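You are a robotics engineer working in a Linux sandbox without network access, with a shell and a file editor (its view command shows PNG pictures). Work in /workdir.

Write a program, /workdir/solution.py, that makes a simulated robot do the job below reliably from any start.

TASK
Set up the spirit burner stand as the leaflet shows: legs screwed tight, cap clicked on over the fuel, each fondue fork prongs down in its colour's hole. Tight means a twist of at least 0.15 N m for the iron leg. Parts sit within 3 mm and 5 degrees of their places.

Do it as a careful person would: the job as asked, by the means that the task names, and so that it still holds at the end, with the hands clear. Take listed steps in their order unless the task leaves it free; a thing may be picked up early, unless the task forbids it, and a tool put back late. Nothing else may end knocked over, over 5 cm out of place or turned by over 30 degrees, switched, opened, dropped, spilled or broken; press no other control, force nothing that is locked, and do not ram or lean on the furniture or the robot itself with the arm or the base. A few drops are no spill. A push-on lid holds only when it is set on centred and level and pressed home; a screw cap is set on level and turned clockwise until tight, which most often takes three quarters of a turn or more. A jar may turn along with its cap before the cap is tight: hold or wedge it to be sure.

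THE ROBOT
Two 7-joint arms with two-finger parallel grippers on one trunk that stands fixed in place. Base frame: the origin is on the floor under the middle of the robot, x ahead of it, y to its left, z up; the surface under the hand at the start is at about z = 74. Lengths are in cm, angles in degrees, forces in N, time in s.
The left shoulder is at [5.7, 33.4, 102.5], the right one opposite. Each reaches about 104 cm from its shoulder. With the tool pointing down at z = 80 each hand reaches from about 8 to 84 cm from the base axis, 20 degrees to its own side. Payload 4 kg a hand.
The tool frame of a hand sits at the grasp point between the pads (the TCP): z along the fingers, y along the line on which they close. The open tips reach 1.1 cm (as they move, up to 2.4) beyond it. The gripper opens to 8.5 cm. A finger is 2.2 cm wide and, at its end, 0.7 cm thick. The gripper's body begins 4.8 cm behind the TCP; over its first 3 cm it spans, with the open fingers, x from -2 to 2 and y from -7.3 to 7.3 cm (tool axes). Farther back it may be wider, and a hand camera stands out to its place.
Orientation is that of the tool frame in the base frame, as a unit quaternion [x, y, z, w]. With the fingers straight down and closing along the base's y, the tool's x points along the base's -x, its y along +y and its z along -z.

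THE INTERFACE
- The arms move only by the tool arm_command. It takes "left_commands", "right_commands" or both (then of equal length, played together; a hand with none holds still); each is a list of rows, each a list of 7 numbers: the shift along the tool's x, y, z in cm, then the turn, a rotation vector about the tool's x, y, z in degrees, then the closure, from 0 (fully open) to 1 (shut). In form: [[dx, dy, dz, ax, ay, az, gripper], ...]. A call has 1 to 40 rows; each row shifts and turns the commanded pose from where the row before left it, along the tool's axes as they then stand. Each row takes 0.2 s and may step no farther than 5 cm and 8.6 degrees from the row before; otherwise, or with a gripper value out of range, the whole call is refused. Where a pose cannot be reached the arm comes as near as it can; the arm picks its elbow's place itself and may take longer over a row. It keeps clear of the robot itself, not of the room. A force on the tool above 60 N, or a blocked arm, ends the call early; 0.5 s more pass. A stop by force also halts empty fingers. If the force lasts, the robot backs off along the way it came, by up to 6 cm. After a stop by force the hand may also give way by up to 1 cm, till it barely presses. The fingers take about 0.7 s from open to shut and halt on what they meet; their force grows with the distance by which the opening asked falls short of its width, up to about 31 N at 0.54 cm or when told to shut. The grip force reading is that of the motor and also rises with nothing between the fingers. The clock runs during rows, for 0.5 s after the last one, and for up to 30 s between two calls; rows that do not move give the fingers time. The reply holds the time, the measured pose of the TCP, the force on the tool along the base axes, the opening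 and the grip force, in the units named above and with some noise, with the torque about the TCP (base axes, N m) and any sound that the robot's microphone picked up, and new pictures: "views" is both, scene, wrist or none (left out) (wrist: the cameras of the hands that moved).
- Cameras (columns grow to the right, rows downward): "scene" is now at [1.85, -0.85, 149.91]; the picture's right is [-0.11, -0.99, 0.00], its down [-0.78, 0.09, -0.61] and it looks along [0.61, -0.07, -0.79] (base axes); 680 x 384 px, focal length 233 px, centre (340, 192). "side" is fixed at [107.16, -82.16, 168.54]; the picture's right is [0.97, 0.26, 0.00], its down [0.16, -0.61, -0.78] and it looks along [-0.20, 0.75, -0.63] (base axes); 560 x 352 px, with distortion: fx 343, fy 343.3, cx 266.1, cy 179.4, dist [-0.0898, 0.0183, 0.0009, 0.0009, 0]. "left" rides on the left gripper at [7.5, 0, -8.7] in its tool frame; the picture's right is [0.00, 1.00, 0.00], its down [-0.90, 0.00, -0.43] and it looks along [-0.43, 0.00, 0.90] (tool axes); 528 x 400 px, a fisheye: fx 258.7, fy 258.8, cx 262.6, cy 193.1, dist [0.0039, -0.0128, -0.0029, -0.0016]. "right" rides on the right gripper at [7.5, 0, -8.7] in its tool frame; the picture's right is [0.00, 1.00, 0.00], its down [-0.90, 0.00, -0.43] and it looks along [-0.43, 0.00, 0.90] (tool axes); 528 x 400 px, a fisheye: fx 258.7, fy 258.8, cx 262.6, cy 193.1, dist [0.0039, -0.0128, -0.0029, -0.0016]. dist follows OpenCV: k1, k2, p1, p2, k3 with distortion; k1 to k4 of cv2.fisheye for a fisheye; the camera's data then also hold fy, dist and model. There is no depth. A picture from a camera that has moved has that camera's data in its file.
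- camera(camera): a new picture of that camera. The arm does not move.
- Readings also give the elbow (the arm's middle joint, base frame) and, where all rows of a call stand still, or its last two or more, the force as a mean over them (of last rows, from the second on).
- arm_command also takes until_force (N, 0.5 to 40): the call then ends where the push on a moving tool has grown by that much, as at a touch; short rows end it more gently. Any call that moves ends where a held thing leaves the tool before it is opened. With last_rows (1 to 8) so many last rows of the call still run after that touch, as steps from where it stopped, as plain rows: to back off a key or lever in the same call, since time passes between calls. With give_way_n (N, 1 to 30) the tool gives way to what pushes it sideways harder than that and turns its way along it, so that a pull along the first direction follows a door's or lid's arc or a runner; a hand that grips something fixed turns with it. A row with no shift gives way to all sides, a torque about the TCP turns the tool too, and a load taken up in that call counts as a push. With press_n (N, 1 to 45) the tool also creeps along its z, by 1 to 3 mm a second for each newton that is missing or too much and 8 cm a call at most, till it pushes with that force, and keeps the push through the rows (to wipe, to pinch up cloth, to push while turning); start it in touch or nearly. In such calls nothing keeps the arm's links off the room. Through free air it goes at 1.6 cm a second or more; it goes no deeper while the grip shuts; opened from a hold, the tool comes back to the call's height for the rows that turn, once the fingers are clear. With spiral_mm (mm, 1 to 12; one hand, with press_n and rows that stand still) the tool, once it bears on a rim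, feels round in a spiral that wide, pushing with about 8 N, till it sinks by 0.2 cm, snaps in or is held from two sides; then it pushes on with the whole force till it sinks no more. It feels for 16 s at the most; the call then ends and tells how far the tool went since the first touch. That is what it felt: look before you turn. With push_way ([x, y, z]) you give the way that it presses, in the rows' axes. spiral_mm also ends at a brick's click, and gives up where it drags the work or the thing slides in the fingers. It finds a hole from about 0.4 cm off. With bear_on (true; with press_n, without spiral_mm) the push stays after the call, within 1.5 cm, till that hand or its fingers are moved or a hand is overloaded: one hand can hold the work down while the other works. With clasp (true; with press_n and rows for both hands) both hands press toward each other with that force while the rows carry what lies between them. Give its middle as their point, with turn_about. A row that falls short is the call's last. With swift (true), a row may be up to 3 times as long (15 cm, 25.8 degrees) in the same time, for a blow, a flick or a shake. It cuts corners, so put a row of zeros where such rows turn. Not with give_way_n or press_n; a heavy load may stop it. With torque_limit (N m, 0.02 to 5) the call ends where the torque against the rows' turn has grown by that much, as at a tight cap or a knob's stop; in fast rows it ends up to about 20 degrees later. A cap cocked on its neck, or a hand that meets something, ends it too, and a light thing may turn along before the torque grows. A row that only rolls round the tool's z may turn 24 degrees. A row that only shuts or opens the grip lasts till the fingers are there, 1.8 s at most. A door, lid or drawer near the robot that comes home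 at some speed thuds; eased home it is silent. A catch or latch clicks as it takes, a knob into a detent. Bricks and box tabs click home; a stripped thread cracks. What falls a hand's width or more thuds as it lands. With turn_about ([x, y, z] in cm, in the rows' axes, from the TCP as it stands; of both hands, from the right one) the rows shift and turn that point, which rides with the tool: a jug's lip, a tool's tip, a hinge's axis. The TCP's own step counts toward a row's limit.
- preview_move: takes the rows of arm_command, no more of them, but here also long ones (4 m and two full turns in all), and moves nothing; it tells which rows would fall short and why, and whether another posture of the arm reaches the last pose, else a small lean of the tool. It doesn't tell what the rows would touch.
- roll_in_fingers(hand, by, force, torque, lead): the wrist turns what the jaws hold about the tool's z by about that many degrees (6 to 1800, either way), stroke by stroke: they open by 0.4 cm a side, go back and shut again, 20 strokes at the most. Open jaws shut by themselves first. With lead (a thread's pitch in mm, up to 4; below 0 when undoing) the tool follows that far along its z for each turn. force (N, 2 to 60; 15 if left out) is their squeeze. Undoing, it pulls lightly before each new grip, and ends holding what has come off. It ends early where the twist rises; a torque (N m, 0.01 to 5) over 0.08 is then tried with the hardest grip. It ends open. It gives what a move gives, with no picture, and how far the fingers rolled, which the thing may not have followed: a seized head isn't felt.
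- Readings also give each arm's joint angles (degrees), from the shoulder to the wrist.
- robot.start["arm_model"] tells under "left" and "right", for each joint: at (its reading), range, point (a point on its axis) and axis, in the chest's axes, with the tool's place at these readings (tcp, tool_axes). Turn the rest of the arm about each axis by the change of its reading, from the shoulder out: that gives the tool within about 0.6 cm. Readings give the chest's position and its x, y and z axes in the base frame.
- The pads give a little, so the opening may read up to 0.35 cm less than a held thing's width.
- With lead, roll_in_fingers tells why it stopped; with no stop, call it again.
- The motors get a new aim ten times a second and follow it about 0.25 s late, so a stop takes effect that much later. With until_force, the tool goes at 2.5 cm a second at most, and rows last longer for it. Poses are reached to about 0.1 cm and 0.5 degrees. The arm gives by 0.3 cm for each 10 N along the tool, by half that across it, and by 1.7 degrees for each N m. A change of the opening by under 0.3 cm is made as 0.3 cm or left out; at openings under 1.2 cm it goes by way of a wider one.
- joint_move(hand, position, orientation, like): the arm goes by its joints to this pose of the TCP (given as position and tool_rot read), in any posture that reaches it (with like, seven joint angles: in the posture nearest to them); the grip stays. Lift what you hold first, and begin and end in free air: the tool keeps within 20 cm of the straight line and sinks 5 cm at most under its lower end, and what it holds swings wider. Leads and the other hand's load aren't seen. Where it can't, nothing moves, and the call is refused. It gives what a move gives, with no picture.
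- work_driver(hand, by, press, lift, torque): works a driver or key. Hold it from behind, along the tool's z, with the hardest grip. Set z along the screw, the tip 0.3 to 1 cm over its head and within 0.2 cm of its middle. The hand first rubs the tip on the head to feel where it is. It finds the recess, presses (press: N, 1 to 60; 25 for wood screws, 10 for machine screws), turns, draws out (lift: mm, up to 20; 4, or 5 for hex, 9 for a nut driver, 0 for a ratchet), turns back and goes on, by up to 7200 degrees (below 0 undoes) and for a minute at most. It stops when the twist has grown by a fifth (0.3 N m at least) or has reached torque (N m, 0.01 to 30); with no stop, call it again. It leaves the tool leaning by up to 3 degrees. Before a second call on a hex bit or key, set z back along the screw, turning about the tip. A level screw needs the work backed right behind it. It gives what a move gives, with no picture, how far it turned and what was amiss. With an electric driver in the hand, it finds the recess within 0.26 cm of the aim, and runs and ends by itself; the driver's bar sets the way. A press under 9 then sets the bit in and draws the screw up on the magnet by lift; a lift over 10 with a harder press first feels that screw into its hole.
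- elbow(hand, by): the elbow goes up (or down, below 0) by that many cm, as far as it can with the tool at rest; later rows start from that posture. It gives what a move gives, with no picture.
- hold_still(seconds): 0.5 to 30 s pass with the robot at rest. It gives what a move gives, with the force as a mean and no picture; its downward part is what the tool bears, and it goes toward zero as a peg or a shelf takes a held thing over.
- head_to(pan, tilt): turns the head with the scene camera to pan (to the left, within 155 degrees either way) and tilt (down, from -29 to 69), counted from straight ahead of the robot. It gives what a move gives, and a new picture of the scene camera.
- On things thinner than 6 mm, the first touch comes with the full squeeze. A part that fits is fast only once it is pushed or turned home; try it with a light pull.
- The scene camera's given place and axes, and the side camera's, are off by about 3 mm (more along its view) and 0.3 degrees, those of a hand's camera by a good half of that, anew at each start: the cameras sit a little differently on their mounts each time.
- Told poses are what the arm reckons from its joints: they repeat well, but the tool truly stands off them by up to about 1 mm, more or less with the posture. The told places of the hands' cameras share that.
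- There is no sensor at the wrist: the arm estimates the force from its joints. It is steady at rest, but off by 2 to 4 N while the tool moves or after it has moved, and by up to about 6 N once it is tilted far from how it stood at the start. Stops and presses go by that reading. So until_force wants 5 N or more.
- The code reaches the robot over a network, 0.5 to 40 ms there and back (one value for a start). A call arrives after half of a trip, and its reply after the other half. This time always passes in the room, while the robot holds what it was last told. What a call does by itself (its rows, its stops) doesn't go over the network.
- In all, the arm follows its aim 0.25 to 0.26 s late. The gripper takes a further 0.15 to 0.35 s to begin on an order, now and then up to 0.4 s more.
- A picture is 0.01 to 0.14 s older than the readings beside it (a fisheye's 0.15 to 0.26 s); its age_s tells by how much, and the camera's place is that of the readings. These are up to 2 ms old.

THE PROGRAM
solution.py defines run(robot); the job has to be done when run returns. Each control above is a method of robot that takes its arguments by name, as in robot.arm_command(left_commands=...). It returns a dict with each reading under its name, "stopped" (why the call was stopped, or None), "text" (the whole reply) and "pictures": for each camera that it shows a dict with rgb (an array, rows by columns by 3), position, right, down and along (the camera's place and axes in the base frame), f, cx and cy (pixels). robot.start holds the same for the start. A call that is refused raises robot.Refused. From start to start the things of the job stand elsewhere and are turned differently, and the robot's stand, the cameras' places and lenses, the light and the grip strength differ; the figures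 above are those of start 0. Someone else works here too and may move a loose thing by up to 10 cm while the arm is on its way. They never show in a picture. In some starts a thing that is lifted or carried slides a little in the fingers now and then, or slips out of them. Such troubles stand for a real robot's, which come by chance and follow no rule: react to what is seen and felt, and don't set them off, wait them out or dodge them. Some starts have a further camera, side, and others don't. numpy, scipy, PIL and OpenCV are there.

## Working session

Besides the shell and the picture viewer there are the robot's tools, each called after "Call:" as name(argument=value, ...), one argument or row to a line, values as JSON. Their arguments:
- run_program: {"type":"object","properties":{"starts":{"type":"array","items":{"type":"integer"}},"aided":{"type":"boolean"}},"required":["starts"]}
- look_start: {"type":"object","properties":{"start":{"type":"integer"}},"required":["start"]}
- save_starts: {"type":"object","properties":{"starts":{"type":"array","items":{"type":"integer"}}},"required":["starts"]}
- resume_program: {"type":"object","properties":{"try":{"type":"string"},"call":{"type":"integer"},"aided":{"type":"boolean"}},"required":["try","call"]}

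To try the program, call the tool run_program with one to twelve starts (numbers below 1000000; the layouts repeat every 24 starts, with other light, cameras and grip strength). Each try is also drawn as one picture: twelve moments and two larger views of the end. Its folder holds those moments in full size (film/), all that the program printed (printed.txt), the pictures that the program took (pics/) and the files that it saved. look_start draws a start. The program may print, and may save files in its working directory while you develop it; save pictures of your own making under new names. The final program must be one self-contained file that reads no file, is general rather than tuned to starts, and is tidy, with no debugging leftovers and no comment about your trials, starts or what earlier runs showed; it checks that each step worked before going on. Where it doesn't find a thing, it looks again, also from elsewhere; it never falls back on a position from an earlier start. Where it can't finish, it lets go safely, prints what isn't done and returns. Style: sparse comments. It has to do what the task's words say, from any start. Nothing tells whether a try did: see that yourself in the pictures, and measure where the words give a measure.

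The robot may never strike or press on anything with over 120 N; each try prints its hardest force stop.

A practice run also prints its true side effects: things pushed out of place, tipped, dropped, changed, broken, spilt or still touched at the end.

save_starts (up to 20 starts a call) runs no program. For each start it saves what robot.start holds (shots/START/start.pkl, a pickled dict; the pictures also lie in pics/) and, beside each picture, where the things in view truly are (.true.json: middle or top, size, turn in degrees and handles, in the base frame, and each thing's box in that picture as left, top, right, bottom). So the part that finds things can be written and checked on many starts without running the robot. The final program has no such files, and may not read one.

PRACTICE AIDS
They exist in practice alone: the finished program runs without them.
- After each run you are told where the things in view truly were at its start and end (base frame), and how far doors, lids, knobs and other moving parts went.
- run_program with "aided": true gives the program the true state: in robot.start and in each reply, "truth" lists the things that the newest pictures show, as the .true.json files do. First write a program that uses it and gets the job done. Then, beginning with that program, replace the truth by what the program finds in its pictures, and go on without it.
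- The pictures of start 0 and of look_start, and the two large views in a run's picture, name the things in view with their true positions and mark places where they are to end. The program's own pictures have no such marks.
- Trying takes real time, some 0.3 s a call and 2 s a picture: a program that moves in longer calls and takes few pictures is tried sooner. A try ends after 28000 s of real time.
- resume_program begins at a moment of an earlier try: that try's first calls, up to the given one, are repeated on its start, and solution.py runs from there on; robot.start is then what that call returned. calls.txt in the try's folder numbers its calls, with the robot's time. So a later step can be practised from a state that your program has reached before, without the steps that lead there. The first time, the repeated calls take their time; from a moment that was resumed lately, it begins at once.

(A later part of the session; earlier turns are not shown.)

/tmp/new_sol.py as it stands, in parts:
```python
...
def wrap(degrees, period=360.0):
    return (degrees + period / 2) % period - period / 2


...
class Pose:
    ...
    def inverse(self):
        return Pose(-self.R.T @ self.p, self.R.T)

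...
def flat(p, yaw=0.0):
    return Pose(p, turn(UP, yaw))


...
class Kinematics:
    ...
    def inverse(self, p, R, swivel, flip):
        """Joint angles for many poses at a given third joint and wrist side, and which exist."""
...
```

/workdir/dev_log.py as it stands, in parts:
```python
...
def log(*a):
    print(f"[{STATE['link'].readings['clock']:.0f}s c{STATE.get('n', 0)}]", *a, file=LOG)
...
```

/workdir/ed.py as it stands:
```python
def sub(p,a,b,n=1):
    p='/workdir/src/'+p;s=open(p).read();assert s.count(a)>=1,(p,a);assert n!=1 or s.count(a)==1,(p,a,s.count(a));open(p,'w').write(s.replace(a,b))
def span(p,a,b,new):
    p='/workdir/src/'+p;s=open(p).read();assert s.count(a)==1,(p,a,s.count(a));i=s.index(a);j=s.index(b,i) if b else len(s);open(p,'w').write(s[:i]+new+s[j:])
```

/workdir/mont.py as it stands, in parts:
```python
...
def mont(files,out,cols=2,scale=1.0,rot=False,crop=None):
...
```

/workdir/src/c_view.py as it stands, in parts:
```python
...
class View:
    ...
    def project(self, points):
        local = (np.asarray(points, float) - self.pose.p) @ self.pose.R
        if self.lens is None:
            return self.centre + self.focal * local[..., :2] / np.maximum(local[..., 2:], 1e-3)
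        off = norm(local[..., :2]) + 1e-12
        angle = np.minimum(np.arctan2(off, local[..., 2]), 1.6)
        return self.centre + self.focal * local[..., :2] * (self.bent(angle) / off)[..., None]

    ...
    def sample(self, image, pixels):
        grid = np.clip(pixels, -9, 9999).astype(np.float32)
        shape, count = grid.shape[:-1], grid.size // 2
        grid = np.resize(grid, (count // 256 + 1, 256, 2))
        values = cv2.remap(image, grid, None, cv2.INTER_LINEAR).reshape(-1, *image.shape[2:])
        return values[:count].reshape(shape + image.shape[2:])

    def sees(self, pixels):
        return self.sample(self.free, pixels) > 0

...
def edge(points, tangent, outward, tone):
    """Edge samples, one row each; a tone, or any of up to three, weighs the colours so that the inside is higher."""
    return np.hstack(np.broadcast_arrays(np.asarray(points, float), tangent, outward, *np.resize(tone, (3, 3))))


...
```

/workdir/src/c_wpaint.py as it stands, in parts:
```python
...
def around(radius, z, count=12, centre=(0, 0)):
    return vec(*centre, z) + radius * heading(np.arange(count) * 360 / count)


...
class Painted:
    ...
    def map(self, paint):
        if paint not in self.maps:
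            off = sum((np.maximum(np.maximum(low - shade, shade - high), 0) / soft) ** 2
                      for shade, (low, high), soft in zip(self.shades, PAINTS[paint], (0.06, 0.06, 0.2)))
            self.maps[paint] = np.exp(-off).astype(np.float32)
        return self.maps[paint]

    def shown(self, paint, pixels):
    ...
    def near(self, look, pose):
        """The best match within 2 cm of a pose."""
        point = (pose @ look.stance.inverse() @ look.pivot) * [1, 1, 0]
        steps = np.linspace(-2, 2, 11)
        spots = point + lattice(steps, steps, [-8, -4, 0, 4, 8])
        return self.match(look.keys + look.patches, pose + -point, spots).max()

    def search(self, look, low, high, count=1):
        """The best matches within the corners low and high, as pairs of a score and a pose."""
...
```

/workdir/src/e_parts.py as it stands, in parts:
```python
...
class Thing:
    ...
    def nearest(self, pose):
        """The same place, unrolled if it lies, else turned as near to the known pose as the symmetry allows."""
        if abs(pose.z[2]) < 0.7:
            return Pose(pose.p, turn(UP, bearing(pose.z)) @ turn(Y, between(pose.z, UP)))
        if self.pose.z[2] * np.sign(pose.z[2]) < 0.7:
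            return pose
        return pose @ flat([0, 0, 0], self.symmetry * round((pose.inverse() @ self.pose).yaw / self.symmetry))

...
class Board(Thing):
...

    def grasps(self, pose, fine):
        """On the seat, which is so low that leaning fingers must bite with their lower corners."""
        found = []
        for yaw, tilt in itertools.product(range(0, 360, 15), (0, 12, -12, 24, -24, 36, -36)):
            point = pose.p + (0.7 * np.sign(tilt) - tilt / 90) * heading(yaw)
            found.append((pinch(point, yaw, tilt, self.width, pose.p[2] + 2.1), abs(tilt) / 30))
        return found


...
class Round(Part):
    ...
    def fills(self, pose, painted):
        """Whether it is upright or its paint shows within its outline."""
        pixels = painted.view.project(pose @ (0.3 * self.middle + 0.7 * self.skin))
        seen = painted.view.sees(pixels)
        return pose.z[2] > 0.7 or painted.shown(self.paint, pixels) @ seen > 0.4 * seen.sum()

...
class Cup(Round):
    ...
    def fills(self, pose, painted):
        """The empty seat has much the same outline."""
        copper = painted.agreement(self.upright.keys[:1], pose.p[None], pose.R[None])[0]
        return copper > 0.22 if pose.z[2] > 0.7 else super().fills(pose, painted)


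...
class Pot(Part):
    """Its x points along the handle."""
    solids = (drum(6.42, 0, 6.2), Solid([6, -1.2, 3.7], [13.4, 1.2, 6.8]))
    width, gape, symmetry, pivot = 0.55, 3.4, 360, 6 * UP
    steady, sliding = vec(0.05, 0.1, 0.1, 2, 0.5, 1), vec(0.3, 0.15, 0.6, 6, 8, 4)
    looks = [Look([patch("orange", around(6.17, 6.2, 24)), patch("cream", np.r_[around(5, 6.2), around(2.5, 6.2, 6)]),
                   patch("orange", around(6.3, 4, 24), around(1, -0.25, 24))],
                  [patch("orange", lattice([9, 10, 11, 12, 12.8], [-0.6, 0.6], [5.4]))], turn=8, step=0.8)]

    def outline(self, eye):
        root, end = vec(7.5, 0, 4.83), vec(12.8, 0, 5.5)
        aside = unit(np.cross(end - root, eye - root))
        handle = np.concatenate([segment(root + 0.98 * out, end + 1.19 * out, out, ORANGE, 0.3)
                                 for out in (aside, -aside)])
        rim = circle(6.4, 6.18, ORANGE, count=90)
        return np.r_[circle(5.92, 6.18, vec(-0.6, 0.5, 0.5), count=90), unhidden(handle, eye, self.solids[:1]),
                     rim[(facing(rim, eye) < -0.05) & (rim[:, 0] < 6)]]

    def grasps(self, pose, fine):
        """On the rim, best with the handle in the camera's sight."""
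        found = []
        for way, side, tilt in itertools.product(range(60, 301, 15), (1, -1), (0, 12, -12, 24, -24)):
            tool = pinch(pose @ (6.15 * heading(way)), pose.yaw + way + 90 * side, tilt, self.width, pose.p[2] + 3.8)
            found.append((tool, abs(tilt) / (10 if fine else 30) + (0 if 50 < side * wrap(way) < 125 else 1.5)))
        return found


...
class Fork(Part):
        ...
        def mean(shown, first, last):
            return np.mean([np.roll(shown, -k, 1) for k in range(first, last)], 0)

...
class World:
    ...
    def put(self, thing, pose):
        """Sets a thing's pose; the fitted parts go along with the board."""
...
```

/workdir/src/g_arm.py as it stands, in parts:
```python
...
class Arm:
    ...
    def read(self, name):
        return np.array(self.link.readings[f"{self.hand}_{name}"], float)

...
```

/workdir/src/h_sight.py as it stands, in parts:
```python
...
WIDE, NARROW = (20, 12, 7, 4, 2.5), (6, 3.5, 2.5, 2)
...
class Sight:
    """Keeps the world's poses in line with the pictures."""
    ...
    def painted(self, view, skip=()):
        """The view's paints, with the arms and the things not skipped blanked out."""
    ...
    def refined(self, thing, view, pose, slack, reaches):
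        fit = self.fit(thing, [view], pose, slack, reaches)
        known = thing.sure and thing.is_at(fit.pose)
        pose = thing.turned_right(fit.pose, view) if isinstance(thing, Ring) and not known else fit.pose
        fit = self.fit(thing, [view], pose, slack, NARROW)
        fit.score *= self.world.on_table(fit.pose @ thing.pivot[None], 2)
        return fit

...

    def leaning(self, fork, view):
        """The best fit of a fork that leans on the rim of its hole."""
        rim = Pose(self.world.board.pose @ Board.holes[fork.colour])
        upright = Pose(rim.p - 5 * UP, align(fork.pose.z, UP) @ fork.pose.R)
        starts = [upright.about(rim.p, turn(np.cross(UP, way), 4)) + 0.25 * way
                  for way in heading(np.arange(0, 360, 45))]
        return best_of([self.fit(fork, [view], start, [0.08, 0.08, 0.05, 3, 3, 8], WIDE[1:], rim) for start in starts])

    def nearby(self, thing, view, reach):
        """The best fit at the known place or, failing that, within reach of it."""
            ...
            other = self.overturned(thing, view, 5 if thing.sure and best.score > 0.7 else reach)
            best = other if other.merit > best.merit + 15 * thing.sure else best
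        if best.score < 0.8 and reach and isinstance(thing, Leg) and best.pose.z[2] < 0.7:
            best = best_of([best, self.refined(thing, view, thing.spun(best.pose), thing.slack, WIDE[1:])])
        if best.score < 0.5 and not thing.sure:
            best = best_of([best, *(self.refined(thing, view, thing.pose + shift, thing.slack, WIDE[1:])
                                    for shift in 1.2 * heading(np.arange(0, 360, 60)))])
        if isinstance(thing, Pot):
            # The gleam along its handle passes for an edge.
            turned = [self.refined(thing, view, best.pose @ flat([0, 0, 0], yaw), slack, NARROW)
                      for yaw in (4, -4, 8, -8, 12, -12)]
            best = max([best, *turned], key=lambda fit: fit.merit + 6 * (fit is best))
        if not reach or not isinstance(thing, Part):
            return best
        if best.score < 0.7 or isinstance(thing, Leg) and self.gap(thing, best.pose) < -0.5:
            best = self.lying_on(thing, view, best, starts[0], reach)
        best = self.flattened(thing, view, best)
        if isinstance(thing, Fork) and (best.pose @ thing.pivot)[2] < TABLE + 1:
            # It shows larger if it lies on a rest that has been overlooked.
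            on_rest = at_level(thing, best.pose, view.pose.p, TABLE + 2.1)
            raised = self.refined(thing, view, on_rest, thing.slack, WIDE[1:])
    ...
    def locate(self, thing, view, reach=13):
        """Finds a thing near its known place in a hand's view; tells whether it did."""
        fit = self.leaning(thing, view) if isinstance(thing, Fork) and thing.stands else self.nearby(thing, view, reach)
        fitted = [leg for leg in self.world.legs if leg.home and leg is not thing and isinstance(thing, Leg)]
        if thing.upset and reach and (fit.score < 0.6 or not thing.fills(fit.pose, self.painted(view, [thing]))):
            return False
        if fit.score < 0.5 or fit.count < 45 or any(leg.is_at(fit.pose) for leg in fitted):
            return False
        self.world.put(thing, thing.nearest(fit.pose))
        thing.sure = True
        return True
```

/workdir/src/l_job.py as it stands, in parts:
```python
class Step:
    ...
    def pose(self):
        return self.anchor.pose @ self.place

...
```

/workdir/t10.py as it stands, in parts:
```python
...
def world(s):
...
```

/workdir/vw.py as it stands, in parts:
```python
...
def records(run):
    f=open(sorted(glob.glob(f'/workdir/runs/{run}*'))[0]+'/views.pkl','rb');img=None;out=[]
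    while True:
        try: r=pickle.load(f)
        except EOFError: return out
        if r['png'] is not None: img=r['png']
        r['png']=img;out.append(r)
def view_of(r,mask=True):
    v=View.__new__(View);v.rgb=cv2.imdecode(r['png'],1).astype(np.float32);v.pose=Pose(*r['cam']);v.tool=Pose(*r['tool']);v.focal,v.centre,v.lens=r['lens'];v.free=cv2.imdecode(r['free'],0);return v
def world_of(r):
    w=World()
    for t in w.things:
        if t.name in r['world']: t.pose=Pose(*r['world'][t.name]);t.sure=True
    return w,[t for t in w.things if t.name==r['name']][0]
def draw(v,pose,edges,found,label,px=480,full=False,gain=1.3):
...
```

View /workdir/v/a.png

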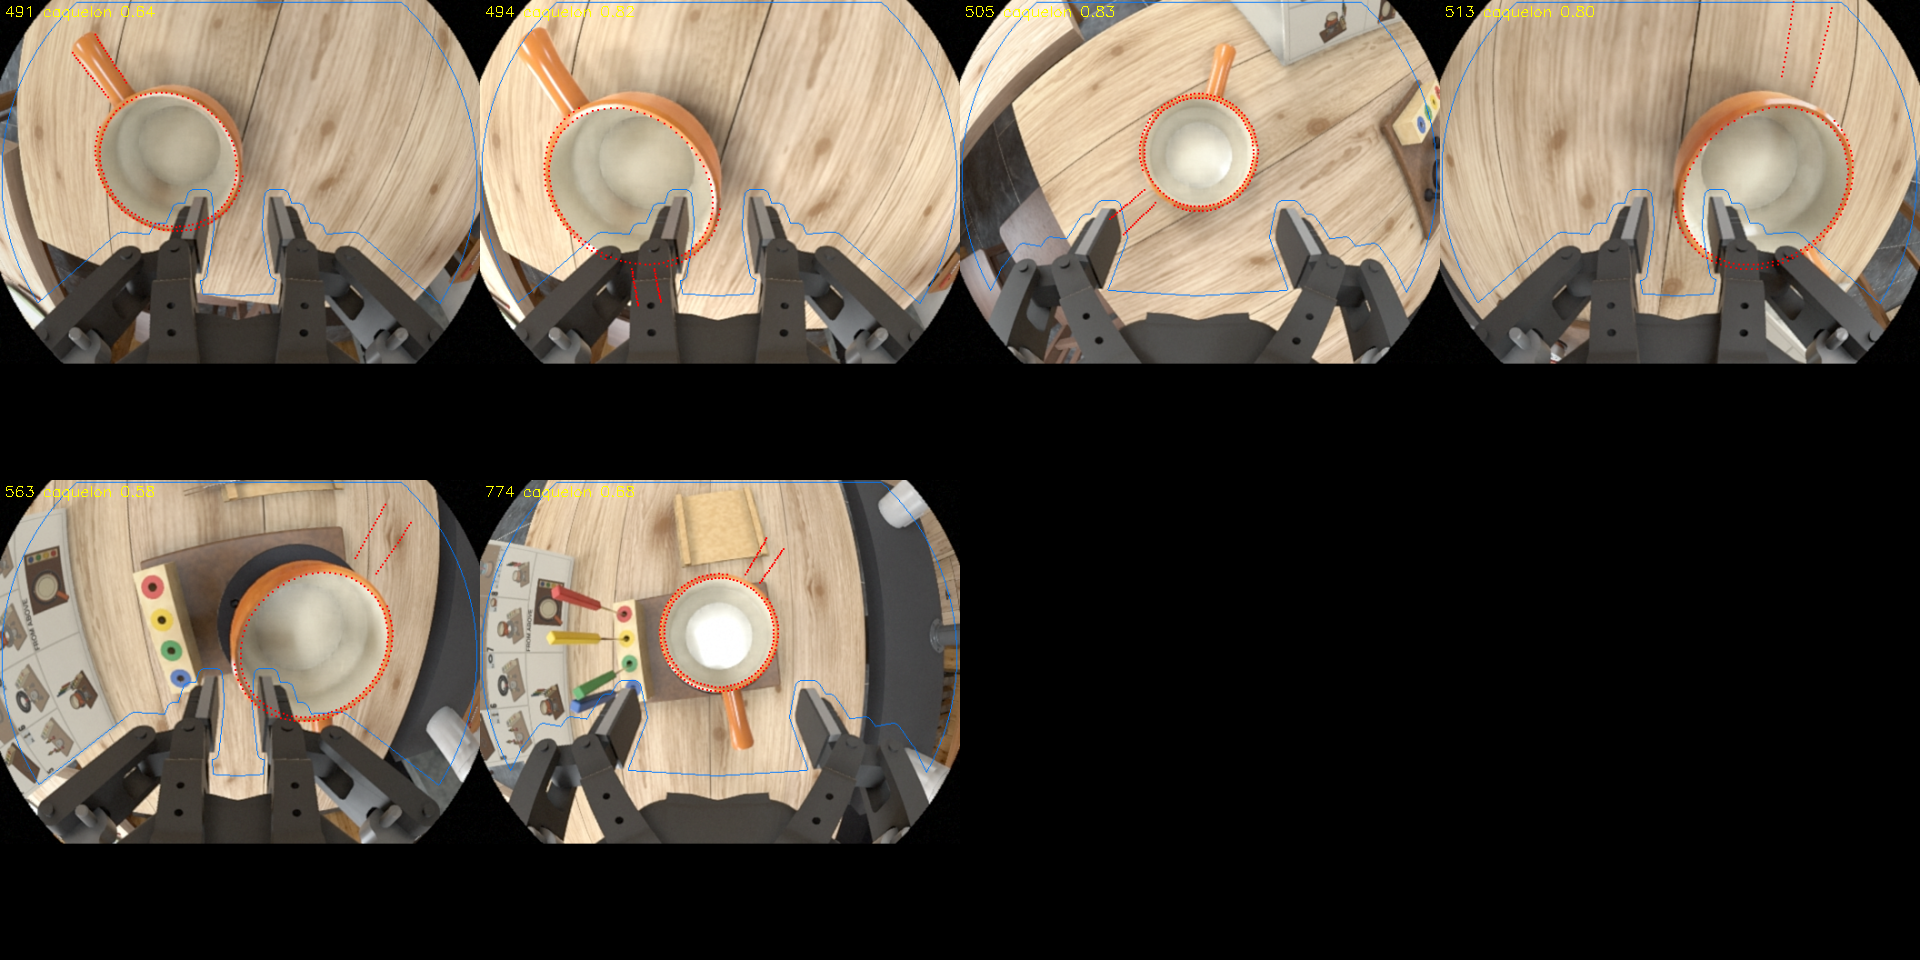

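```bash
cd /workdir && awk '/DONE red fork/{f=1} f' runs/052_start171/log.txt | grep -v "fit .* hand\|leaflet\|survey" | cut -c1-170 | head -50; echo; awk '/DONE green fork/{f=1} f' runs/052_start179/log.txt | grep -v "leaflet\|survey" | cut -c1-170 | head -30
cat > t86.py <<'E'
from vw import *
for run in sys.argv[1:]:
    last={}
    for r in records(run):
        for t in r['truth'] or []:
            if 'dipping' in t['name'] and t['tilt']<30 and t['centre'][2]<87.2:
                k=(tuple(t['centre'][:2]),t['tilt'])
                if last.get(t['name'])!=k: print(run[-3:],r['n'],t['name'][:6],k,t['yaw'],'while',r['name'],r['kind'])
                last[t['name']]=k
E
python t86.py 052_start171 052_start179
```

```text
[1198s c612] DONE red fork [14.36 -6.05  1.95] 15.0 lean 4.0
[1208s c618] grasp yellow fork left cost 5.1 tilt 45 to [67.03  2.43 76.05]
[1230s c627]   locate yellow fork True 0.98/153 at [ 47.69 -19.76  76.1 ] by [ 0.03  0.04 -0.  ] 0.1deg
[1233s c630]   locate yellow fork True 0.86/129 at [ 47.66 -19.73  76.1 ] by [-0.03  0.02 -0.  ] 0.1deg
[1236s c633]   locate yellow fork True 0.83/101 at [ 47.64 -19.74  76.1 ] by [-0.02 -0.01  0.  ] 0.3deg
[1240s c638]   grasped 1.09
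[1253s c648]     fit board aim 1.00/69 [ 0.1  0.1 -0. ] 0.1deg
[1255s c651]     fit board aim 1.00/130 [ 0.01  0.02 -0.  ] 0.1deg
[1269s c658]   LOWERED yellow fork -0.05 off [-0.13  0.09] F [0.7 0.3 3.8]
[1276s c665]   locate yellow fork True 0.84/145 at [68.14  1.53 93.38] by [ 1.01 -1.02 -0.17] 14.5deg
[1276s c665] DONE yellow fork [14.29 -1.83  1.97] -60.0 lean 5.6
[1292s c670] grasp green fork left cost 5.3 tilt 45 to [66.59  6.51 76.05]
[1312s c678]   locate green fork True 0.99/153 at [ 48.36 -23.9   76.1 ] by [-0.02  0.07 -0.  ] 0.1deg
[1316s c681]   locate green fork True 0.97/129 at [ 48.3  -23.88  76.1 ] by [-0.06  0.02 -0.  ] 0.3deg
[1319s c684]   locate green fork True 0.87/101 at [ 48.29 -23.91  76.1 ] by [-0.   -0.04 -0.  ] 0.0deg
[1324s c689]   grasped 1.09
[1337s c700]     fit board aim 0.99/90 [ 0.04 -0.02 -0.  ] 0.0deg
[1340s c703]     fit board aim 0.99/177 [-0.02  0.01 -0.  ] 0.0deg
[1353s c710]   LOWERED green fork -0.02 off [-0.02  0.05] F [-2.9  0.4  6.3]
[1359s c717]   locate green fork True 0.84/146 at [67.38  5.69 93.48] by [ 0.78 -0.83 -0.07] 10.8deg
[1359s c717] DONE green fork [14.38  2.06  2.03] -60.0 lean 4.1
[1373s c721] grasp blue fork left cost 4.8 tilt 45 to [66.06 10.49 76.05]
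[1394s c730]   locate blue fork True 0.99/153 at [ 49.   -28.03  76.1 ] by [-0.02  0.07 -0.  ] 0.2deg
[1398s c733]   locate blue fork True 0.88/129 at [ 48.97 -28.02  76.1 ] by [-0.04  0.02  0.  ] 0.0deg
[1401s c736]   locate blue fork True 0.84/101 at [ 48.97 -28.02  76.1 ] by [0. 0. 0.] 0.2deg
[1405s c741]   grasped 1.09
[1418s c752]     fit board aim 0.90/211 [ 0.12 -0.08 -0.  ] 0.2deg
[1421s c755]     fit board aim 0.90/414 [ 0.01  0.02 -0.  ] 0.0deg
[1434s c761]   LOWERED blue fork -0.04 off [-0.02 -0.04] F [-2.5 -0.3  0.6]
[1440s c768]   locate blue fork True 0.89/146 at [65.8   9.62 93.48] by [-0.36 -0.86 -0.07] 5.3deg
[1440s c768] DONE blue fork [14.88  6.54  2.05] -120.0 lean 5.2
[1452s c774]   locate caquelon True 0.68/205 at [52.49  2.5  91.32] by [-0.02  0.07  0.  ] 0.5deg
[1452s c774] DONE caquelon [-0.01  0.07 11.32] -129.5 lean 0.0
[1452s c774]   locate red fork True 0.99/143 at [68.44 -1.3  93.54] by [ 0.75  0.27 -0.01] 5.6deg
[1452s c774] DONE red fork [14.54 -6.12  2.06] 15.0 lean 2.6
[1452s c774]   locate yellow fork True 0.99/143 at [68.39  3.1  93.49] by [ 1.24  0.7  -0.06] 5.9deg
[1452s c774] DONE yellow fork [14.37 -2.19  2.06] -60.0 lean 5.3
[1452s c774]   locate green fork True 0.92/131 at [65.65  7.98 93.43] by [-0.95  1.61 -0.12] 10.6deg
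[1452s c774] DONE green fork [14.68  1.66  2.07] -59.9 lean 7.4
[1452s c774]   locate blue fork True 0.81/72 at [65.82  9.86 93.55] by [-0.25 -0.47  0.  ] 9.0deg
[1452s c774] DONE blue fork [14.63  5.95  2.06] -120.0 lean 1.9

[1321s c711] DONE green fork [14.46  1.94  2.05] -119.9 lean 2.0
[1332s c717] grasp blue fork left cost 3.6 tilt 45 to [39.94  7.12 76.05]
[1349s c724]   locate blue fork True 0.99/153 at [ 59.72 -20.02  76.1 ] by [ 0.29  0.04 -0.  ] 0.2deg
[1352s c727]   locate blue fork True 0.98/129 at [ 59.68 -20.    76.1 ] by [-0.05  0.02  0.  ] 0.0deg
[1356s c730]   locate blue fork True 0.98/101 at [ 59.71 -19.99  76.1 ] by [ 0.03  0.01 -0.  ] 0.1deg
[1360s c735]   grasped 1.12
[1363s c738]     fit blue fork hand 0.97/61 [-0.02 -0.01 -0.  ] 0.0deg
[1373s c742]     fit blue fork hand 0.77/61 [-0.01  0.02  0.05] 0.1deg
[1373s c742]     fit blue fork hand 0.79/61 [ 0.01 -0.01  0.07] 0.3deg
[1373s c742]     fit board aim 0.96/214 [ 0.01  0.01 -0.  ] 0.0deg
[1376s c745]     fit blue fork hand 0.69/62 [-0.01  0.01  0.01] 0.0deg
[1376s c745]     fit blue fork hand 0.75/61 [ 0.01 -0.01  0.01] 0.2deg
[1376s c745]     fit blue fork hand 0.75/61 [ 0.   -0.01 -0.79] 0.2deg
[1376s c745]     fit blue fork hand 0.57/53 [ 0.01 -0.02 -0.  ] 0.2deg
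[1376s c745]     fit blue fork hand 0.60/50 [ 0.02 -0.03 -0.02] 0.3deg
[1376s c745]     fit blue fork hand 0.75/60 [ 0.01 -0.01  0.81] 0.2deg
[1376s c745]     fit blue fork hand 0.27/89 [-0.03  0.02 -0.85] 0.0deg
[1376s c745]     fit board aim 0.95/424 [-0.01 -0.01 -0.  ] 0.0deg
[1388s c751]   LOWERED blue fork 0.03 off [0.14 0.1 ] F [ 2.2 -0.5  0.5]
[1394s c758]   locate blue fork True 0.86/146 at [40.64  7.85 93.54] by [ 0.75  0.75 -0.01] 7.4deg
[1394s c758] DONE blue fork [14.87  6.6   2.13] -120.0 lean 5.8
[1405s c763]   locate caquelon True 0.97/205 at [55.61  8.47 91.32] by [ 0.05 -0.02  0.  ] 0.2deg
[1405s c763] DONE caquelon [-0.05  0.   11.32] -129.8 lean 0.0
[1405s c763]   locate red fork True 0.91/143 at [44.26 19.2  93.54] by [ 0.66  0.56 -0.01] 3.3deg
[1405s c763] DONE red fork [14.54 -6.05  2.06] -120.0 lean 2.8
[1405s c763]   locate yellow fork True 0.90/58 at [43.01 15.4  93.54] by [ 0.63  0.57 -0.01] 3.4deg
[1405s c763] DONE yellow fork [14.76 -2.03  2.07] -119.9 lean 3.2
[1405s c763]   locate green fork True 0.91/58 at [39.27 10.58 93.43] by [-1.88 -0.45 -0.12] 8.5deg
[1405s c763] DONE green fork [14.05  1.94  2.09] -119.5 lean 7.8
[1405s c763]   locate blue fork True 0.92/114 at [40.38  7.82 93.54] by [ 0.45  0.61 -0.01] 15.1deg
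171 612 red di ((68.1, -1.4), 2) 112.0 while red fork locate
171 665 yellow ((66.6, 3.3), 7) 35.0 while yellow fork locate
171 700 yellow ((67.9, 2.8), 5) 38.0 while green fork fit
171 717 green  ((66.1, 7.2), 7) 35.0 while green fork locate
171 752 green  ((66.0, 7.2), 7) 31.0 while blue fork fit
171 768 green  ((66.1, 7.3), 7) 31.0 while blue fork locate
171 768 blue d ((65.9, 10.0), 1) -22.0 while blue fork locate
179 615 red di ((44.0, 18.9), 3) 133.0 while red fork locate
179 665 yellow ((42.8, 15.1), 3) 132.0 while yellow fork locate
179 711 green  ((40.4, 10.2), 7) 133.0 while green fork locate
179 758 red di ((44.0, 19.0), 3) 133.0 while blue fork locate
179 758 green  ((40.2, 10.6), 6) 133.0 while blue fork locate
179 758 blue d ((40.3, 7.5), 2) 133.0 while blue fork locate
```

```bash
cd /workdir && cat > t87.py <<'E'
import glob,re,numpy as np
num=lambda s:np.array(re.findall(r'-?\d+\.?\d*(?:e-?\d+)?',s),float)
for f in sorted(glob.glob('runs/*/log.txt')):
    L=open(f).read().split('\n')
    for i,l in enumerate(L):
        m=re.search(r'!! .* the (.*) slipped out',l)
        if not m: continue
        name=m[1]; p=None
        if 'SWING' in L[i-1]: p=num(re.findall(r'\[([^\]]*)\]',L[i-1])[-2])
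        g=[x for x in L[:i] if ' grasp '+name in x][-1]; gi=max(k for k in range(i) if L[k]==g)
        src=[x for x in L[:i] if 'locate '+name+' True' in x][-1]; src=num(re.search(r'at \[([^\]]*)\]',src)[1])
        to=num(re.search(r'to \[([^\]]*)\]',g)[1])
        nx=[x for x in L[i:] if 'locate '+name+' True' in x]
        q=num(re.search(r'at \[([^\]]*)\]',nx[0])[1]) if nx else None
        print(f[5:-8],name,'from',src.round().astype(int)[:2],'to',to.round().astype(int),'slip at',None if p is None else p.round().astype(int),'found',None if q is None else q.round().astype(int),'' if p is None or q is None else f'd={np.hypot(*(p-q)[:2]):.0f}')
E
python t87.py | cut -c1-150
```

```text
020_start4 burner cap from [ 82 -28] to [60  0 77] slip at [ 74 -12  85] found [ 73 -13  76] d=1
020_start4 caquelon from [76 38] to [59  0 85] slip at [69 30 91] found [65 32 80] d=5
024_start12 leg 1 from [ 55 -17] to [ 55 -18  74] slip at None found [ 55 -18  75] 
024_start6 green fork from [71 24] to [52 -1 75] slip at [63 19 84] found [65 20 76] d=2
024_start8 leg 1 from [40 20] to [58 18 74] slip at None found [40 22 75] 
024_start8 leg 2 from [70 12] to [52 -9 74] slip at [67  4 87] found [69 10 75] d=7
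024_start9 leg 3 from [ 58 -18] to [62 -4 76] slip at [ 58 -18  86] found [ 58 -18  79] d=0
025_start11 pot ring from [47 41] to [56  8 84] slip at [56 31 87] found [48 31 74] d=8
025_start4 leg 1 from [58 36] to [55 21 74] slip at [52 32 84] found [53 33 75] d=1
025_start4 caquelon from [76 38] to [60  0 85] slip at [70 30 89] found [70 35 80] d=5
026_start17 fuel tin from [70 33] to [ 64 -13  76] slip at None found [70 33 77] 
026_start18 leg 3 from [64  9] to [64  9 74] slip at [62 10 85] found [60  7 79] d=3
026_start18 yellow fork from [ 59 -27] to [49  7 76] slip at [ 59 -25  86] found [ 59 -23  76] d=2
026_start20 leg 1 from [43 20] to [52 12 74] slip at None found [43 20 75] 
026_start20 leg 3 from [55 18] to [ 53 -11  76] slip at [ 56  10 103] found [53 20 75] d=11
026_start20 leg 3 from [53 20] to [55 12 74] slip at [54 18 83] found [53 13 75] d=5
026_start21 burner cup from [67  9] to [58 -6 76] slip at None found [57 -5 80] 
026_start22 leg 3 from [38 19] to [46  0 74] slip at None found [38 19 75] 
026_start9 burner cup from [48 22] to [56 -2 76] slip at [56  7 86] found [52 18 76] d=12
027_start12 leg 3 from [ 90 -21] to [ 56 -14  75] slip at [ 81 -16  85] found [ 85 -14  75] d=5
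027_start12 leg 3 from [ 85 -14] to [ 56 -14  75] slip at None found [ 58 -16  75] 
027_start12 leg 3 from [ 58 -16] to [ 55 -12  74] slip at [ 58 -17  81] found [ 58 -12  75] d=5
027_start17 leg 1 from [52 21] to [52 15 74] slip at [53 20 83] found [52 17 75] d=3
027_start20 green fork from [ 48 -38] to [74 12 75] slip at [ 52 -37  84] found [ 50 -37  76] d=2
027_start5 leg 1 from [37 27] to [68 -2 76] slip at None found [66 -8 77] 
027_start9 burner cup from [48 22] to [56 -2 76] slip at [56  4 86] found [58 11 76] d=8
028_start17 green fork from [76 21] to [52 14 75] slip at [54 29 83] found [54 30 75] d=1
028_start17 blue fork from [58 32] to [58  1 76] slip at [59 29 82] found [58 30 75] d=1
028_start21 leg 3 from [75 14] to [58 15 74] slip at [ 57  15 107] found [51 13 75] d=6
028_start8 burner cap from [ 78 -31] to [45  5 77] slip at None found [ 78 -31  76] 
029_start8 pot ring from [46  5] to [46  5 84] slip at None found [46  4 85] 
029_start8 pot ring from [46  5] to [46  5 84] slip at None found [46  4 85] 
030_start101 green fork from [67 22] to [36 38 75] slip at None found [45 23 75] 
030_start104 leg 2 from [40 20] to [58 18 74] slip at None found [43 27 75] 
030_start104 leg 3 from [67 14] to [58 18 74] slip at None found [67 15 75] 
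037_start121 leg 2 from [ 73 -30] to [ 58 -18  74] slip at [ 60 -23  93] found [ 63 -24  79] d=3
037_start122 fuel tin from [44 24] to [63 -6 76] slip at [58 10 90] found [64 -7 81] d=18
037_start125 leg 2 from [53  2] to [40 23 75] slip at [52  6 82] found [58  5 75] d=6
037_start125 leg 3 from [ 58 -27] to [ 59 -10  76] slip at [ 60 -26  94] found [ 66 -26  75] d=7
037_start125 leg 3 from [ 58 -27] to [ 59 -10  76] slip at [ 59 -10  89] found [65 -9 77] d=6
037_start125 green fork from [51 33] to [ 67 -17  76] slip at [57 27 86] found [56 29 75] d=2
037_start127 leg 2 from [ 55 -22] to [52 -3 74] slip at None found [ 55 -23  75] 
037_start139 leg 2 from [49  5] to [49  6 74] slip at [50  7 83] found [49  6 75] d=2
040_start122 red fork from [49 14] to [69  8 76] slip at [50 13 87] found [50 14 75] d=1
047_start151 leg 2 from [ 58 -10] to [50 -4 75] slip at None found [ 65 -14  75] 
047_start151 burner cup from [53  9] to [65 -9 76] slip at [64 -6 88] found [63 -2 78] d=4
047_start151 leg 2 from [52  6] to [52  3 74] slip at None found [52  5 75] 
047_start152 leg 2 from [40 20] to [58 18 74] slip at [48 22 87] found [50 24 75] d=2
047_start155 burner cup from [ 49 -12] to [56  8 76] slip at [55  2 86] found [54 -2 76] d=4
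051_start157 leg 3 from [ 58 -21] to [66  1 76] slip at [ 60 -20  93] found [ 60 -20  79] d=1
051_start158 leg 3 from [67 12] to [49  0 76] slip at None found [67 13 79] 
052_start168 burner cup from [ 77 -15] to [65 14 76] slip at None found [ 77 -15  76] 
052_start168 fuel tin from [ 90 -22] to [49 12 74] slip at [ 86 -17  83] found [ 88 -19  77] d=3
052_start169 leg 3 from [80 -8] to [48 10 75] slip at [70  1 97] found [66 -9 77] d=11
052_start177 pot ring from [ 75 -37] to [56 -2 84] slip at None found [ 75 -37  74] 
052_start177 blue fork from [75 30] to [52 14 75] slip at [55 30 82] found [56 32 75] d=2
052_start178 leg 1 from [72 21] to [61 18 74] slip at [61 19 88] found [60 22 75] d=3
052_start178 caquelon from [81 39] to [52  7 85] slip at [73 34 91] found [72 31 80] d=3
```

```bash
cd /workdir && cat > t88.py <<'E'
from vw import *
def handle(pot,pose,painted):
    pixels = painted.view.project(pose @ np.array([around(r, 4.8 + (r - 7.5) / 8, 360) for r in (9, 10, 11, 12)]))
    seen = painted.view.sees(pixels)
    orange = (painted.shown("orange", pixels) * seen).mean(0)
    solid = ndimage.grey_closing(orange, 5, mode="wrap")
    inside = ndimage.uniform_filter1d(solid, 11, mode="wrap")
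    plain = inside - np.maximum(np.roll(inside, 14), np.roll(inside, -14))
    best=np.argmax(plain); near=np.arange(-9,10); w=solid[(best+near)%360]+1e-6
    far=np.abs(wrap(np.arange(360)-best))>25
    return best+near@w/w.sum(), plain.max(), plain[far].max(), seen.mean(0)
for pat in sys.argv[1:]:
  for d in sorted(glob.glob(f'runs/{pat}*')):
    out=[]
    try: R=records(d[5:])
    except Exception: continue
    for r in R:
        if r['kind']=='locate' and r['name']=='caquelon' and r['score']>0.5 and r['truth']:
            T=[t for t in r['truth'] if 'caq' in t['name']]
            if not T: continue
            v=view_of(r);q=Pose(*r['pose']);w,p=world_of(r);S=Sight(w);p.pose=q
            q0=flat(q.p,T[0]['yaw'])
            b,pl,second,seen=handle(p,q0,S.painted(v,[p]))
            out.append(f"{wrap(b):.1f}/{wrap(q.yaw-T[0]['yaw']):.0f} p{pl:.2f},{second:.1f} s{seen[0]:.1f}")
    if out: print(d[5:8],d[-3:],' | '.join(out),flush=True)
E
python t88.py 052 | cut -c1-260
```

```text
052 168 -0.4/-0 p0.90,0.0 s1.0 | -0.6/-0 p0.93,0.0 s1.0 | 0.0/-0 p0.99,0.0 s1.0 | -0.9/-1 p0.84,0.0 s0.8 | -0.4/-1 p0.98,0.1 s1.0 | -0.0/-1 p0.83,0.0 s1.0
052 169 -0.3/-0 p0.96,0.0 s1.0
052 170 -0.0/0 p0.81,0.0 s1.0 | -0.3/-0 p0.97,0.0 s1.0 | -0.3/-0 p0.97,0.0 s1.0 | -1.1/-0 p0.65,0.0 s0.8 | -0.4/-0 p0.97,0.1 s1.0 | 0.0/-1 p0.91,0.0 s1.0
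052 171 -0.5/0 p0.89,0.0 s1.0 | -0.0/1 p0.99,0.0 s1.0 | -0.7/149 p1.00,0.0 s1.0 | -0.6/147 p0.88,0.0 s1.0 | 1.6/142 p0.27,0.0 s0.2 | -74.0/134 p0.06,0.0 s0.0 | -0.7/136 p0.89,0.0 s1.0 | 174.9/137 p0.00,0.0 s0.0 | 172.5/139 p0.00,0.0 s0.0 | 83.4/139 p0.00,0.0 s
052 172 -0.7/-0 p0.86,0.0 s1.0 | -0.2/-0 p0.94,0.0 s1.0 | -0.2/-0 p0.98,0.1 s1.0 | 0.0/-1 p0.75,0.0 s0.8 | -0.8/-0 p0.65,0.0 s0.8 | -0.4/-0 p1.00,0.0 s1.0
052 173 0.9/0 p0.93,0.0 s1.0 | 0.1/0 p1.00,0.0 s1.0 | 0.1/0 p1.00,0.0 s1.0 | 0.4/0 p0.80,0.0 s0.8 | -0.6/0 p0.59,0.0 s0.5 | -0.4/-0 p0.25,0.0 s0.2
052 174 -1.0/-1 p0.98,0.0 s1.0 | -0.5/-1 p1.00,0.0 s1.0 | -0.5/-1 p1.00,0.0 s1.0 | -0.9/-1 p0.91,0.0 s1.0 | -0.2/0 p0.92,0.0 s1.0 | 0.2/0 p1.00,0.0 s1.0
052 175 -0.3/0 p0.69,0.0 s1.0 | -0.4/-0 p0.93,0.0 s1.0 | -0.1/-0 p0.97,0.0 s1.0 | -0.9/-0 p0.62,0.0 s0.8 | 0.7/1 p0.93,0.1 s1.0 | 1.1/0 p0.70,0.2 s1.0
052 176 -0.2/-0 p1.00,0.0 s1.0 | 0.1/-0 p0.91,0.0 s1.0 | 0.2/0 p0.98,0.0 s1.0 | -0.2/-0 p0.88,0.1 s1.0 | -3.0/0 p0.60,0.1 s1.0
052 177 0.5/1 p0.96,0.0 s1.0 | 0.5/0 p1.00,0.0 s1.0 | 0.5/0 p1.00,0.0 s1.0 | 0.2/0 p0.93,0.0 s1.0 | -0.2/-0 p0.98,0.1 s1.0 | 0.2/0 p0.99,0.0 s1.0
052 178 0.1/0 p1.00,0.0 s1.0 | -0.0/0 p0.94,0.0 s1.0 | 0.2/0 p0.98,0.0 s1.0 | -0.0/0 p0.74,0.0 s0.8 | -0.8/-1 p0.98,0.0 s1.0 | -0.7/-0 p0.95,0.0 s1.0 | -0.7/-0 p0.95,0.1 s1.0 | -0.4/-0 p0.92,0.0 s1.0 | 0.0/0 p0.94,0.1 s1.0 | 0.2/-0 p0.94,0.0 s1.0
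052 179 -0.9/0 p0.78,0.0 s1.0 | -1.3/0 p0.84,0.1 s1.0 | -2.2/0 p0.75,0.0 s1.0 | -4.2/0 p0.43,0.2 s0.5 | 3.4/0 p0.63,0.1 s1.0 | 0.8/0 p0.85,0.0 s1.0
```

```bash
cd /workdir && cat > /tmp/e1.py <<'E'
from ed import *
sub('e_parts.py','''    def grasps(self, pose, fine):
        """On the rim, best''','''    def handle_in(self, pose, painted):
        """The turn, from the pose's, at which the handle's paint shows, and how plainly it does."""
        pixels = painted.view.project(pose @ self.sweep)
        orange = (painted.shown("orange", pixels) * painted.view.sees(pixels)).mean(0)
        orange = ndimage.grey_closing(orange, 5, mode="wrap") + 1e-6
        inside = ndimage.uniform_filter1d(orange, 11, mode="wrap")
        plain = inside - np.maximum(np.roll(inside, 14), np.roll(inside, -14))
        near = np.argmax(plain) + np.arange(-9, 10)
        return np.average(near, weights=orange[near % 360]), plain.max()

    def grasps(self, pose, fine):
        """On the rim, best''')
sub('e_parts.py','''[5.4]))], turn=8, step=0.8)]
''','''[5.4]))], turn=8, step=0.8)]
    sweep = np.array([around(radius, 3.86 + radius / 8, 360) for radius in (9, 10, 11, 12)])
''')
span('h_sight.py','''            # The gleam along its handle''','        if not reach or not isinstance(thing, Part):','''            return self.by_handle(thing, view, best, reach and thing.sure)
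''')
E
sed -n '/def nearby/,/def locate/p' src/h_sight.py | head -45
```

```text
    def nearby(self, thing, view, reach):
        """The best fit at the known place or, failing that, within reach of it."""
        slack = thing.slack + ASLANT / 2 * (between(thing.pose.z, thing.levelled(thing.pose).z) > 2)
        best = self.refined(thing, view, thing.pose, slack, NARROW if thing.sure else WIDE)
        starts = [thing.pose]
        if best.score < (0.7 if thing.sure else 0.9) and reach and not thing.upset:
            middle, painted = (thing.pose @ thing.pivot)[:2], self.painted(view, [thing])
            starts = self.matches(thing, painted, middle - reach, middle + reach, 1, 0.3)[:4] or starts
            best = best_of([best, *(self.refined(thing, view, pose, thing.slack, WIDE) for pose in starts)])
        if (best.score < 0.7 or thing.upset) and reach and isinstance(thing, Round):
            other = self.overturned(thing, view, 5 if thing.sure and best.score > 0.7 else reach)
            best = other if other.merit > best.merit + 15 * thing.sure else best
        if best.score < 0.8 and reach and isinstance(thing, Leg) and best.pose.z[2] < 0.7:
            best = best_of([best, self.refined(thing, view, thing.spun(best.pose), thing.slack, WIDE[1:])])
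        if best.score < 0.5 and not thing.sure:
            best = best_of([best, *(self.refined(thing, view, thing.pose + shift, thing.slack, WIDE[1:])
                                    for shift in 1.2 * heading(np.arange(0, 360, 60)))])
        if isinstance(thing, Pot):
            # The gleam along its handle passes for an edge.
            turned = [self.refined(thing, view, best.pose @ flat([0, 0, 0], yaw), slack, NARROW)
                      for yaw in (4, -4, 8, -8, 12, -12)]
            best = max([best, *turned], key=lambda fit: fit.merit + 6 * (fit is best))
        if not reach or not isinstance(thing, Part):
            return best
        if best.score < 0.7 or isinstance(thing, Leg) and self.gap(thing, best.pose) < -0.5:
            best = self.lying_on(thing, view, best, starts[0], reach)
        best = self.flattened(thing, view, best)
        if isinstance(thing, Fork) and (best.pose @ thing.pivot)[2] < TABLE + 1:
            # It shows larger if it lies on a rest that has been overlooked.
            on_rest = at_level(thing, best.pose, view.pose.p, TABLE + 2.1)
            raised = self.refined(thing, view, on_rest, thing.slack, WIDE[1:])
            best = raised if raised.score > best.score + 0.06 else best
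        return best

    def locate(self, thing, view, reach=13):
```

```bash
cd /workdir && cat > /tmp/e1.py <<'E'
from ed import *
sub('e_parts.py','''    def grasps(self, pose, fine):
        """On the rim, best''','''    def handle_in(self, pose, painted):
        """The turn, from the pose's, at which the handle's paint shows plainly, or None."""
        pixels = painted.view.project(pose @ self.sweep)
        orange = (painted.shown("orange", pixels) * painted.view.sees(pixels)).mean(0)
        orange = ndimage.grey_closing(orange, 5, mode="wrap")
        inside = ndimage.uniform_filter1d(orange, 11, mode="wrap")
        plain = inside - np.maximum(np.roll(inside, 14), np.roll(inside, -14))
        near = np.argmax(plain) + np.arange(-9, 10)
        return wrap(np.average(near, weights=orange[near % 360])) if plain.max() > 0.4 else None

    def has_handle(self, pose, painted, on_trust):
        """Whether the handle shows in its place; on trust it may be out of sight."""
        yaw, view = self.handle_in(pose, painted), painted.view
        if yaw is None:
            return on_trust and not view.sees(view.project(pose @ self.sweep[:, [-4, 4]])).all()
        return abs(yaw) < 6

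    def grasps(self, pose, fine):
        """On the rim, best''')
sub('e_parts.py','''[5.4]))], turn=8, step=0.8)]
''','''[5.4]))], turn=8, step=0.8)]
    sweep = np.array([around(radius, 3.86 + radius / 8, 360) for radius in (9, 10, 11, 12)])
''')
span('h_sight.py','''            # The gleam along its handle''','        if not reach or not isinstance(thing, Part):','''            best = self.by_handle(thing, view, best.pose, slack)
''')
sub('h_sight.py','''    def leaning(self, fork, view):''','''    def by_handle(self, pot, view, pose, slack):
        """The fit with the handle where its paint shows or, if it does not, where it was."""
        yaw = pot.handle_in(pose, self.painted(view, self.world.things))
        if yaw is None:
            return self.refined(pot, view, pose @ flat([0, 0, 0], (pose.inverse() @ pot.pose).yaw), slack, NARROW)
        # The gleam along the handle passes for an edge.
        fits = [self.refined(pot, view, pose @ flat([0, 0, 0], yaw + off), slack, NARROW) for off in (0, 4, -4)]
        return max(fits, key=lambda fit: fit.merit + 6 * (fit is fits[0]))

    def leaning(self, fork, view):''')
span('h_sight.py','''        fit = self.leaning(thing, view) if isinstance''','        if fit.score < 0.5 or fit.count','''        world, stands = self.world, isinstance(thing, Fork) and thing.stands
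        fit = self.leaning(thing, view) if stands else self.nearby(thing, view, reach)
        fitted = [leg for leg in world.legs if leg.home and leg is not thing and isinstance(thing, Leg)]
        if thing.upset and reach and (fit.score < 0.6 or not thing.fills(fit.pose, self.painted(view, [thing]))):
            return False
        if thing is world.pot and not thing.has_handle(fit.pose, self.painted(view, world.things), thing.sure and reach):
            return False
''')
sub('h_sight.py','self.world.put(thing, thing.nearest(fit.pose))','world.put(thing, thing.nearest(fit.pose))')
E
PYTHONPATH=. python /tmp/e1.py; awk 'length>120{print FILENAME":"FNR": "$0}' src/*.py
cat > t89.py <<'E'
from vw import *
for pat in sys.argv[1:]:
  for d in sorted(glob.glob(f'runs/{pat}*')):
    out=[]
    try: R=records(d[5:])
    except Exception: continue
    for r in R:
        if r['kind']=='locate' and r['name']=='caquelon' and r['score']>0.5:
            T=[t for t in r['truth'] or [] if 'caq' in t['name']]
            v=view_of(r);q=Pose(*r['pose']);yaw=T[0]['yaw'] if T else q.yaw;res=[]
            for off in (0,140):
                w,p=world_of(r);S=Sight(w);p.pose=q@flat([0,0,0],yaw-q.yaw+off)
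                res.append(f"{wrap(p.pose.yaw-yaw):.0f}" if S.locate(p,v,0) else 'F')
            out.append('/'.join(res).replace('-0','0'))
    if out: print(d[5:8],d[-3:],' '.join(out),flush=True)
E
python t89.py 052 051 047 | cut -c1-200
```

```text
src/h_sight.py:263:         if thing is world.pot and not thing.has_handle(fit.pose, self.painted(view, world.things), thing.sure and reach):
052 168 0/0 0/0 0/0 -1/-1 -1/-1 -1/-1
052 169 0/0
052 170 0/0 0/0 0/0 0/0 0/0 -1/-1
052 171 0/0 1/1 0/0 0/0 F/F F/F 0/0 F/F F/F F/F F/F 0/0
052 172 0/0 0/0 0/0 -1/-1 0/0 0/0
052 173 0/0 0/0 0/0 0/0 0/0 0/0
052 174 -1/-1 -1/-1 -1/-1 -1/-1 0/0 0/0
052 175 0/0 0/0 0/0 0/0 1/1 0/0
052 176 0/0 0/0 0/0 0/0 0/0
052 177 1/1 0/0 0/0 0/0 0/0 0/0
052 178 0/0 0/0 0/0 0/0 -1/-1 0/0 0/0 0/0 0/0 0/0
052 179 0/0 0/0 0/0 F/F 0/0 0/0
051 156 0/0 0/0 0/0 0/0 0/0 0/0
051 157 0/0 0/0 0/0 0/0 F/F F/F
051 158 -6/-6 -6/-6 -6/-6 -6/-6 -7/-7 -7/-7
051 159 0/0 0/0 0/0 0/0 0/0 0/0
051 160 0/0 0/0 0/0 F/F 0/0 0/0
051 161 0/0 0/0 0/0 0/0 0/0 0/0
051 162 0/0 0/0 0/0 0/0 0/0 F/F
051 163 0/0 0/0 0/0 0/0 0/0 0/0
051 164 0/0 0/0 0/0 0/0 0/0 0/0
051 165 0/0 0/0 0/0 0/0 0/0 0/0 0/0 0/0 0/0 0/0
051 166 0/0 0/0 0/0 0/0 0/0 0/0
051 167 0/0 0/0 0/0 0/0 0/0 F/F
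047 144 0/0 0/0 0/0 0/0 0/0 0/0
047 145 0/0 0/0 0/0 0/0 0/0 0/0
047 146 0/0 0/0 0/0 0/0 0/0 0/0
047 147 0/0 0/0 0/0 0/0 0/0 0/0
047 148 F/F 0/0 0/0 0/0 0/0 0/0
047 149 0/0 0/0 0/0 0/0 0/0 0/0
047 150 0/0 0/0 0/0 0/0 0/0 0/0
047 151 0/0 0/0 0/0 0/0 0/0 0/0
047 152 0/0 0/0 0/0 0/0 0/0 0/0
047 153 0/0 0/0 0/0 0/0 0/0 0/0
047 154 0/0 0/0 0/0 0/0 0/0 0/0
047 155 0/0
```

```bash
cd /workdir && cat > t90.py <<'E'
from vw import *
ims=[]
for run,idx in (('051_start157',(4,5)),('051_start162',(5,)),('051_start167',(5,)),('047_start148',(0,)),('052_start179',(3,))):
    R=[r for r in records(run) if r['kind']=='locate' and r['name']=='caquelon' and r['score']>0.5]
    for i in idx:
        r=R[i];v=view_of(r);q=Pose(*r['pose']);w,p=world_of(r);S=Sight(w);p.pose=q
        P=S.painted(v,w.things);im=draw(v,q,p.sweep[:,::6].reshape(-1,3),None,f"{run[-3:]} {r['n']}",520,True,1.0)
        m=cv2.resize((P.map('orange')*255).astype(np.uint8),None,fx=520/528,fy=520/528)[:125*3]
        im[395:520,:173]=cv2.resize(m,(173,125))[...,None];ims.append(im)
        px=v.project(q@p.sweep[:,[-3,0,3]]);print(run,[np.round(v.sample(s,px).mean(0),2) for s in P.shades],v.sees(px).mean())
mont(ims,'v/a.png',3)
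E
python t90.py
```

```text
051_start157 [array([0.07, 0.08, 0.19], dtype=float32), array([-0.1 , -0.14, -0.27], dtype=float32), array([-0.08, -0.1 , -0.22], dtype=float32)] 1.0
051_start157 [array([0.01, 0.04, 0.22], dtype=float32), array([-0.  , -0.05, -0.27], dtype=float32), array([ 0.01, -0.02, -0.22], dtype=float32)] 1.0
051_start162 [array([ 0.21, -0.01,  0.07], dtype=float32), array([-0.25,  0.04, -0.08], dtype=float32), array([-0.22,  0.02, -0.08], dtype=float32)] 1.0
051_start167 [array([0.07, 0.05, 0.29], dtype=float32), array([-0.  , -0.01, -0.33], dtype=float32), array([-0.02, -0.  , -0.28], dtype=float32)] 1.0
047_start148 [array([0.35, 0.05, 0.11], dtype=float32), array([-0.42,  0.02, -0.09], dtype=float32), array([-0.36,  0.02, -0.07], dtype=float32)] 1.0
052_start179 [array([0.31, 0.34, 0.33], dtype=float32), array([-0.26, -0.43, -0.36], dtype=float32), array([-0.9 , -1.51, -1.59], dtype=float32)] 0.5
```

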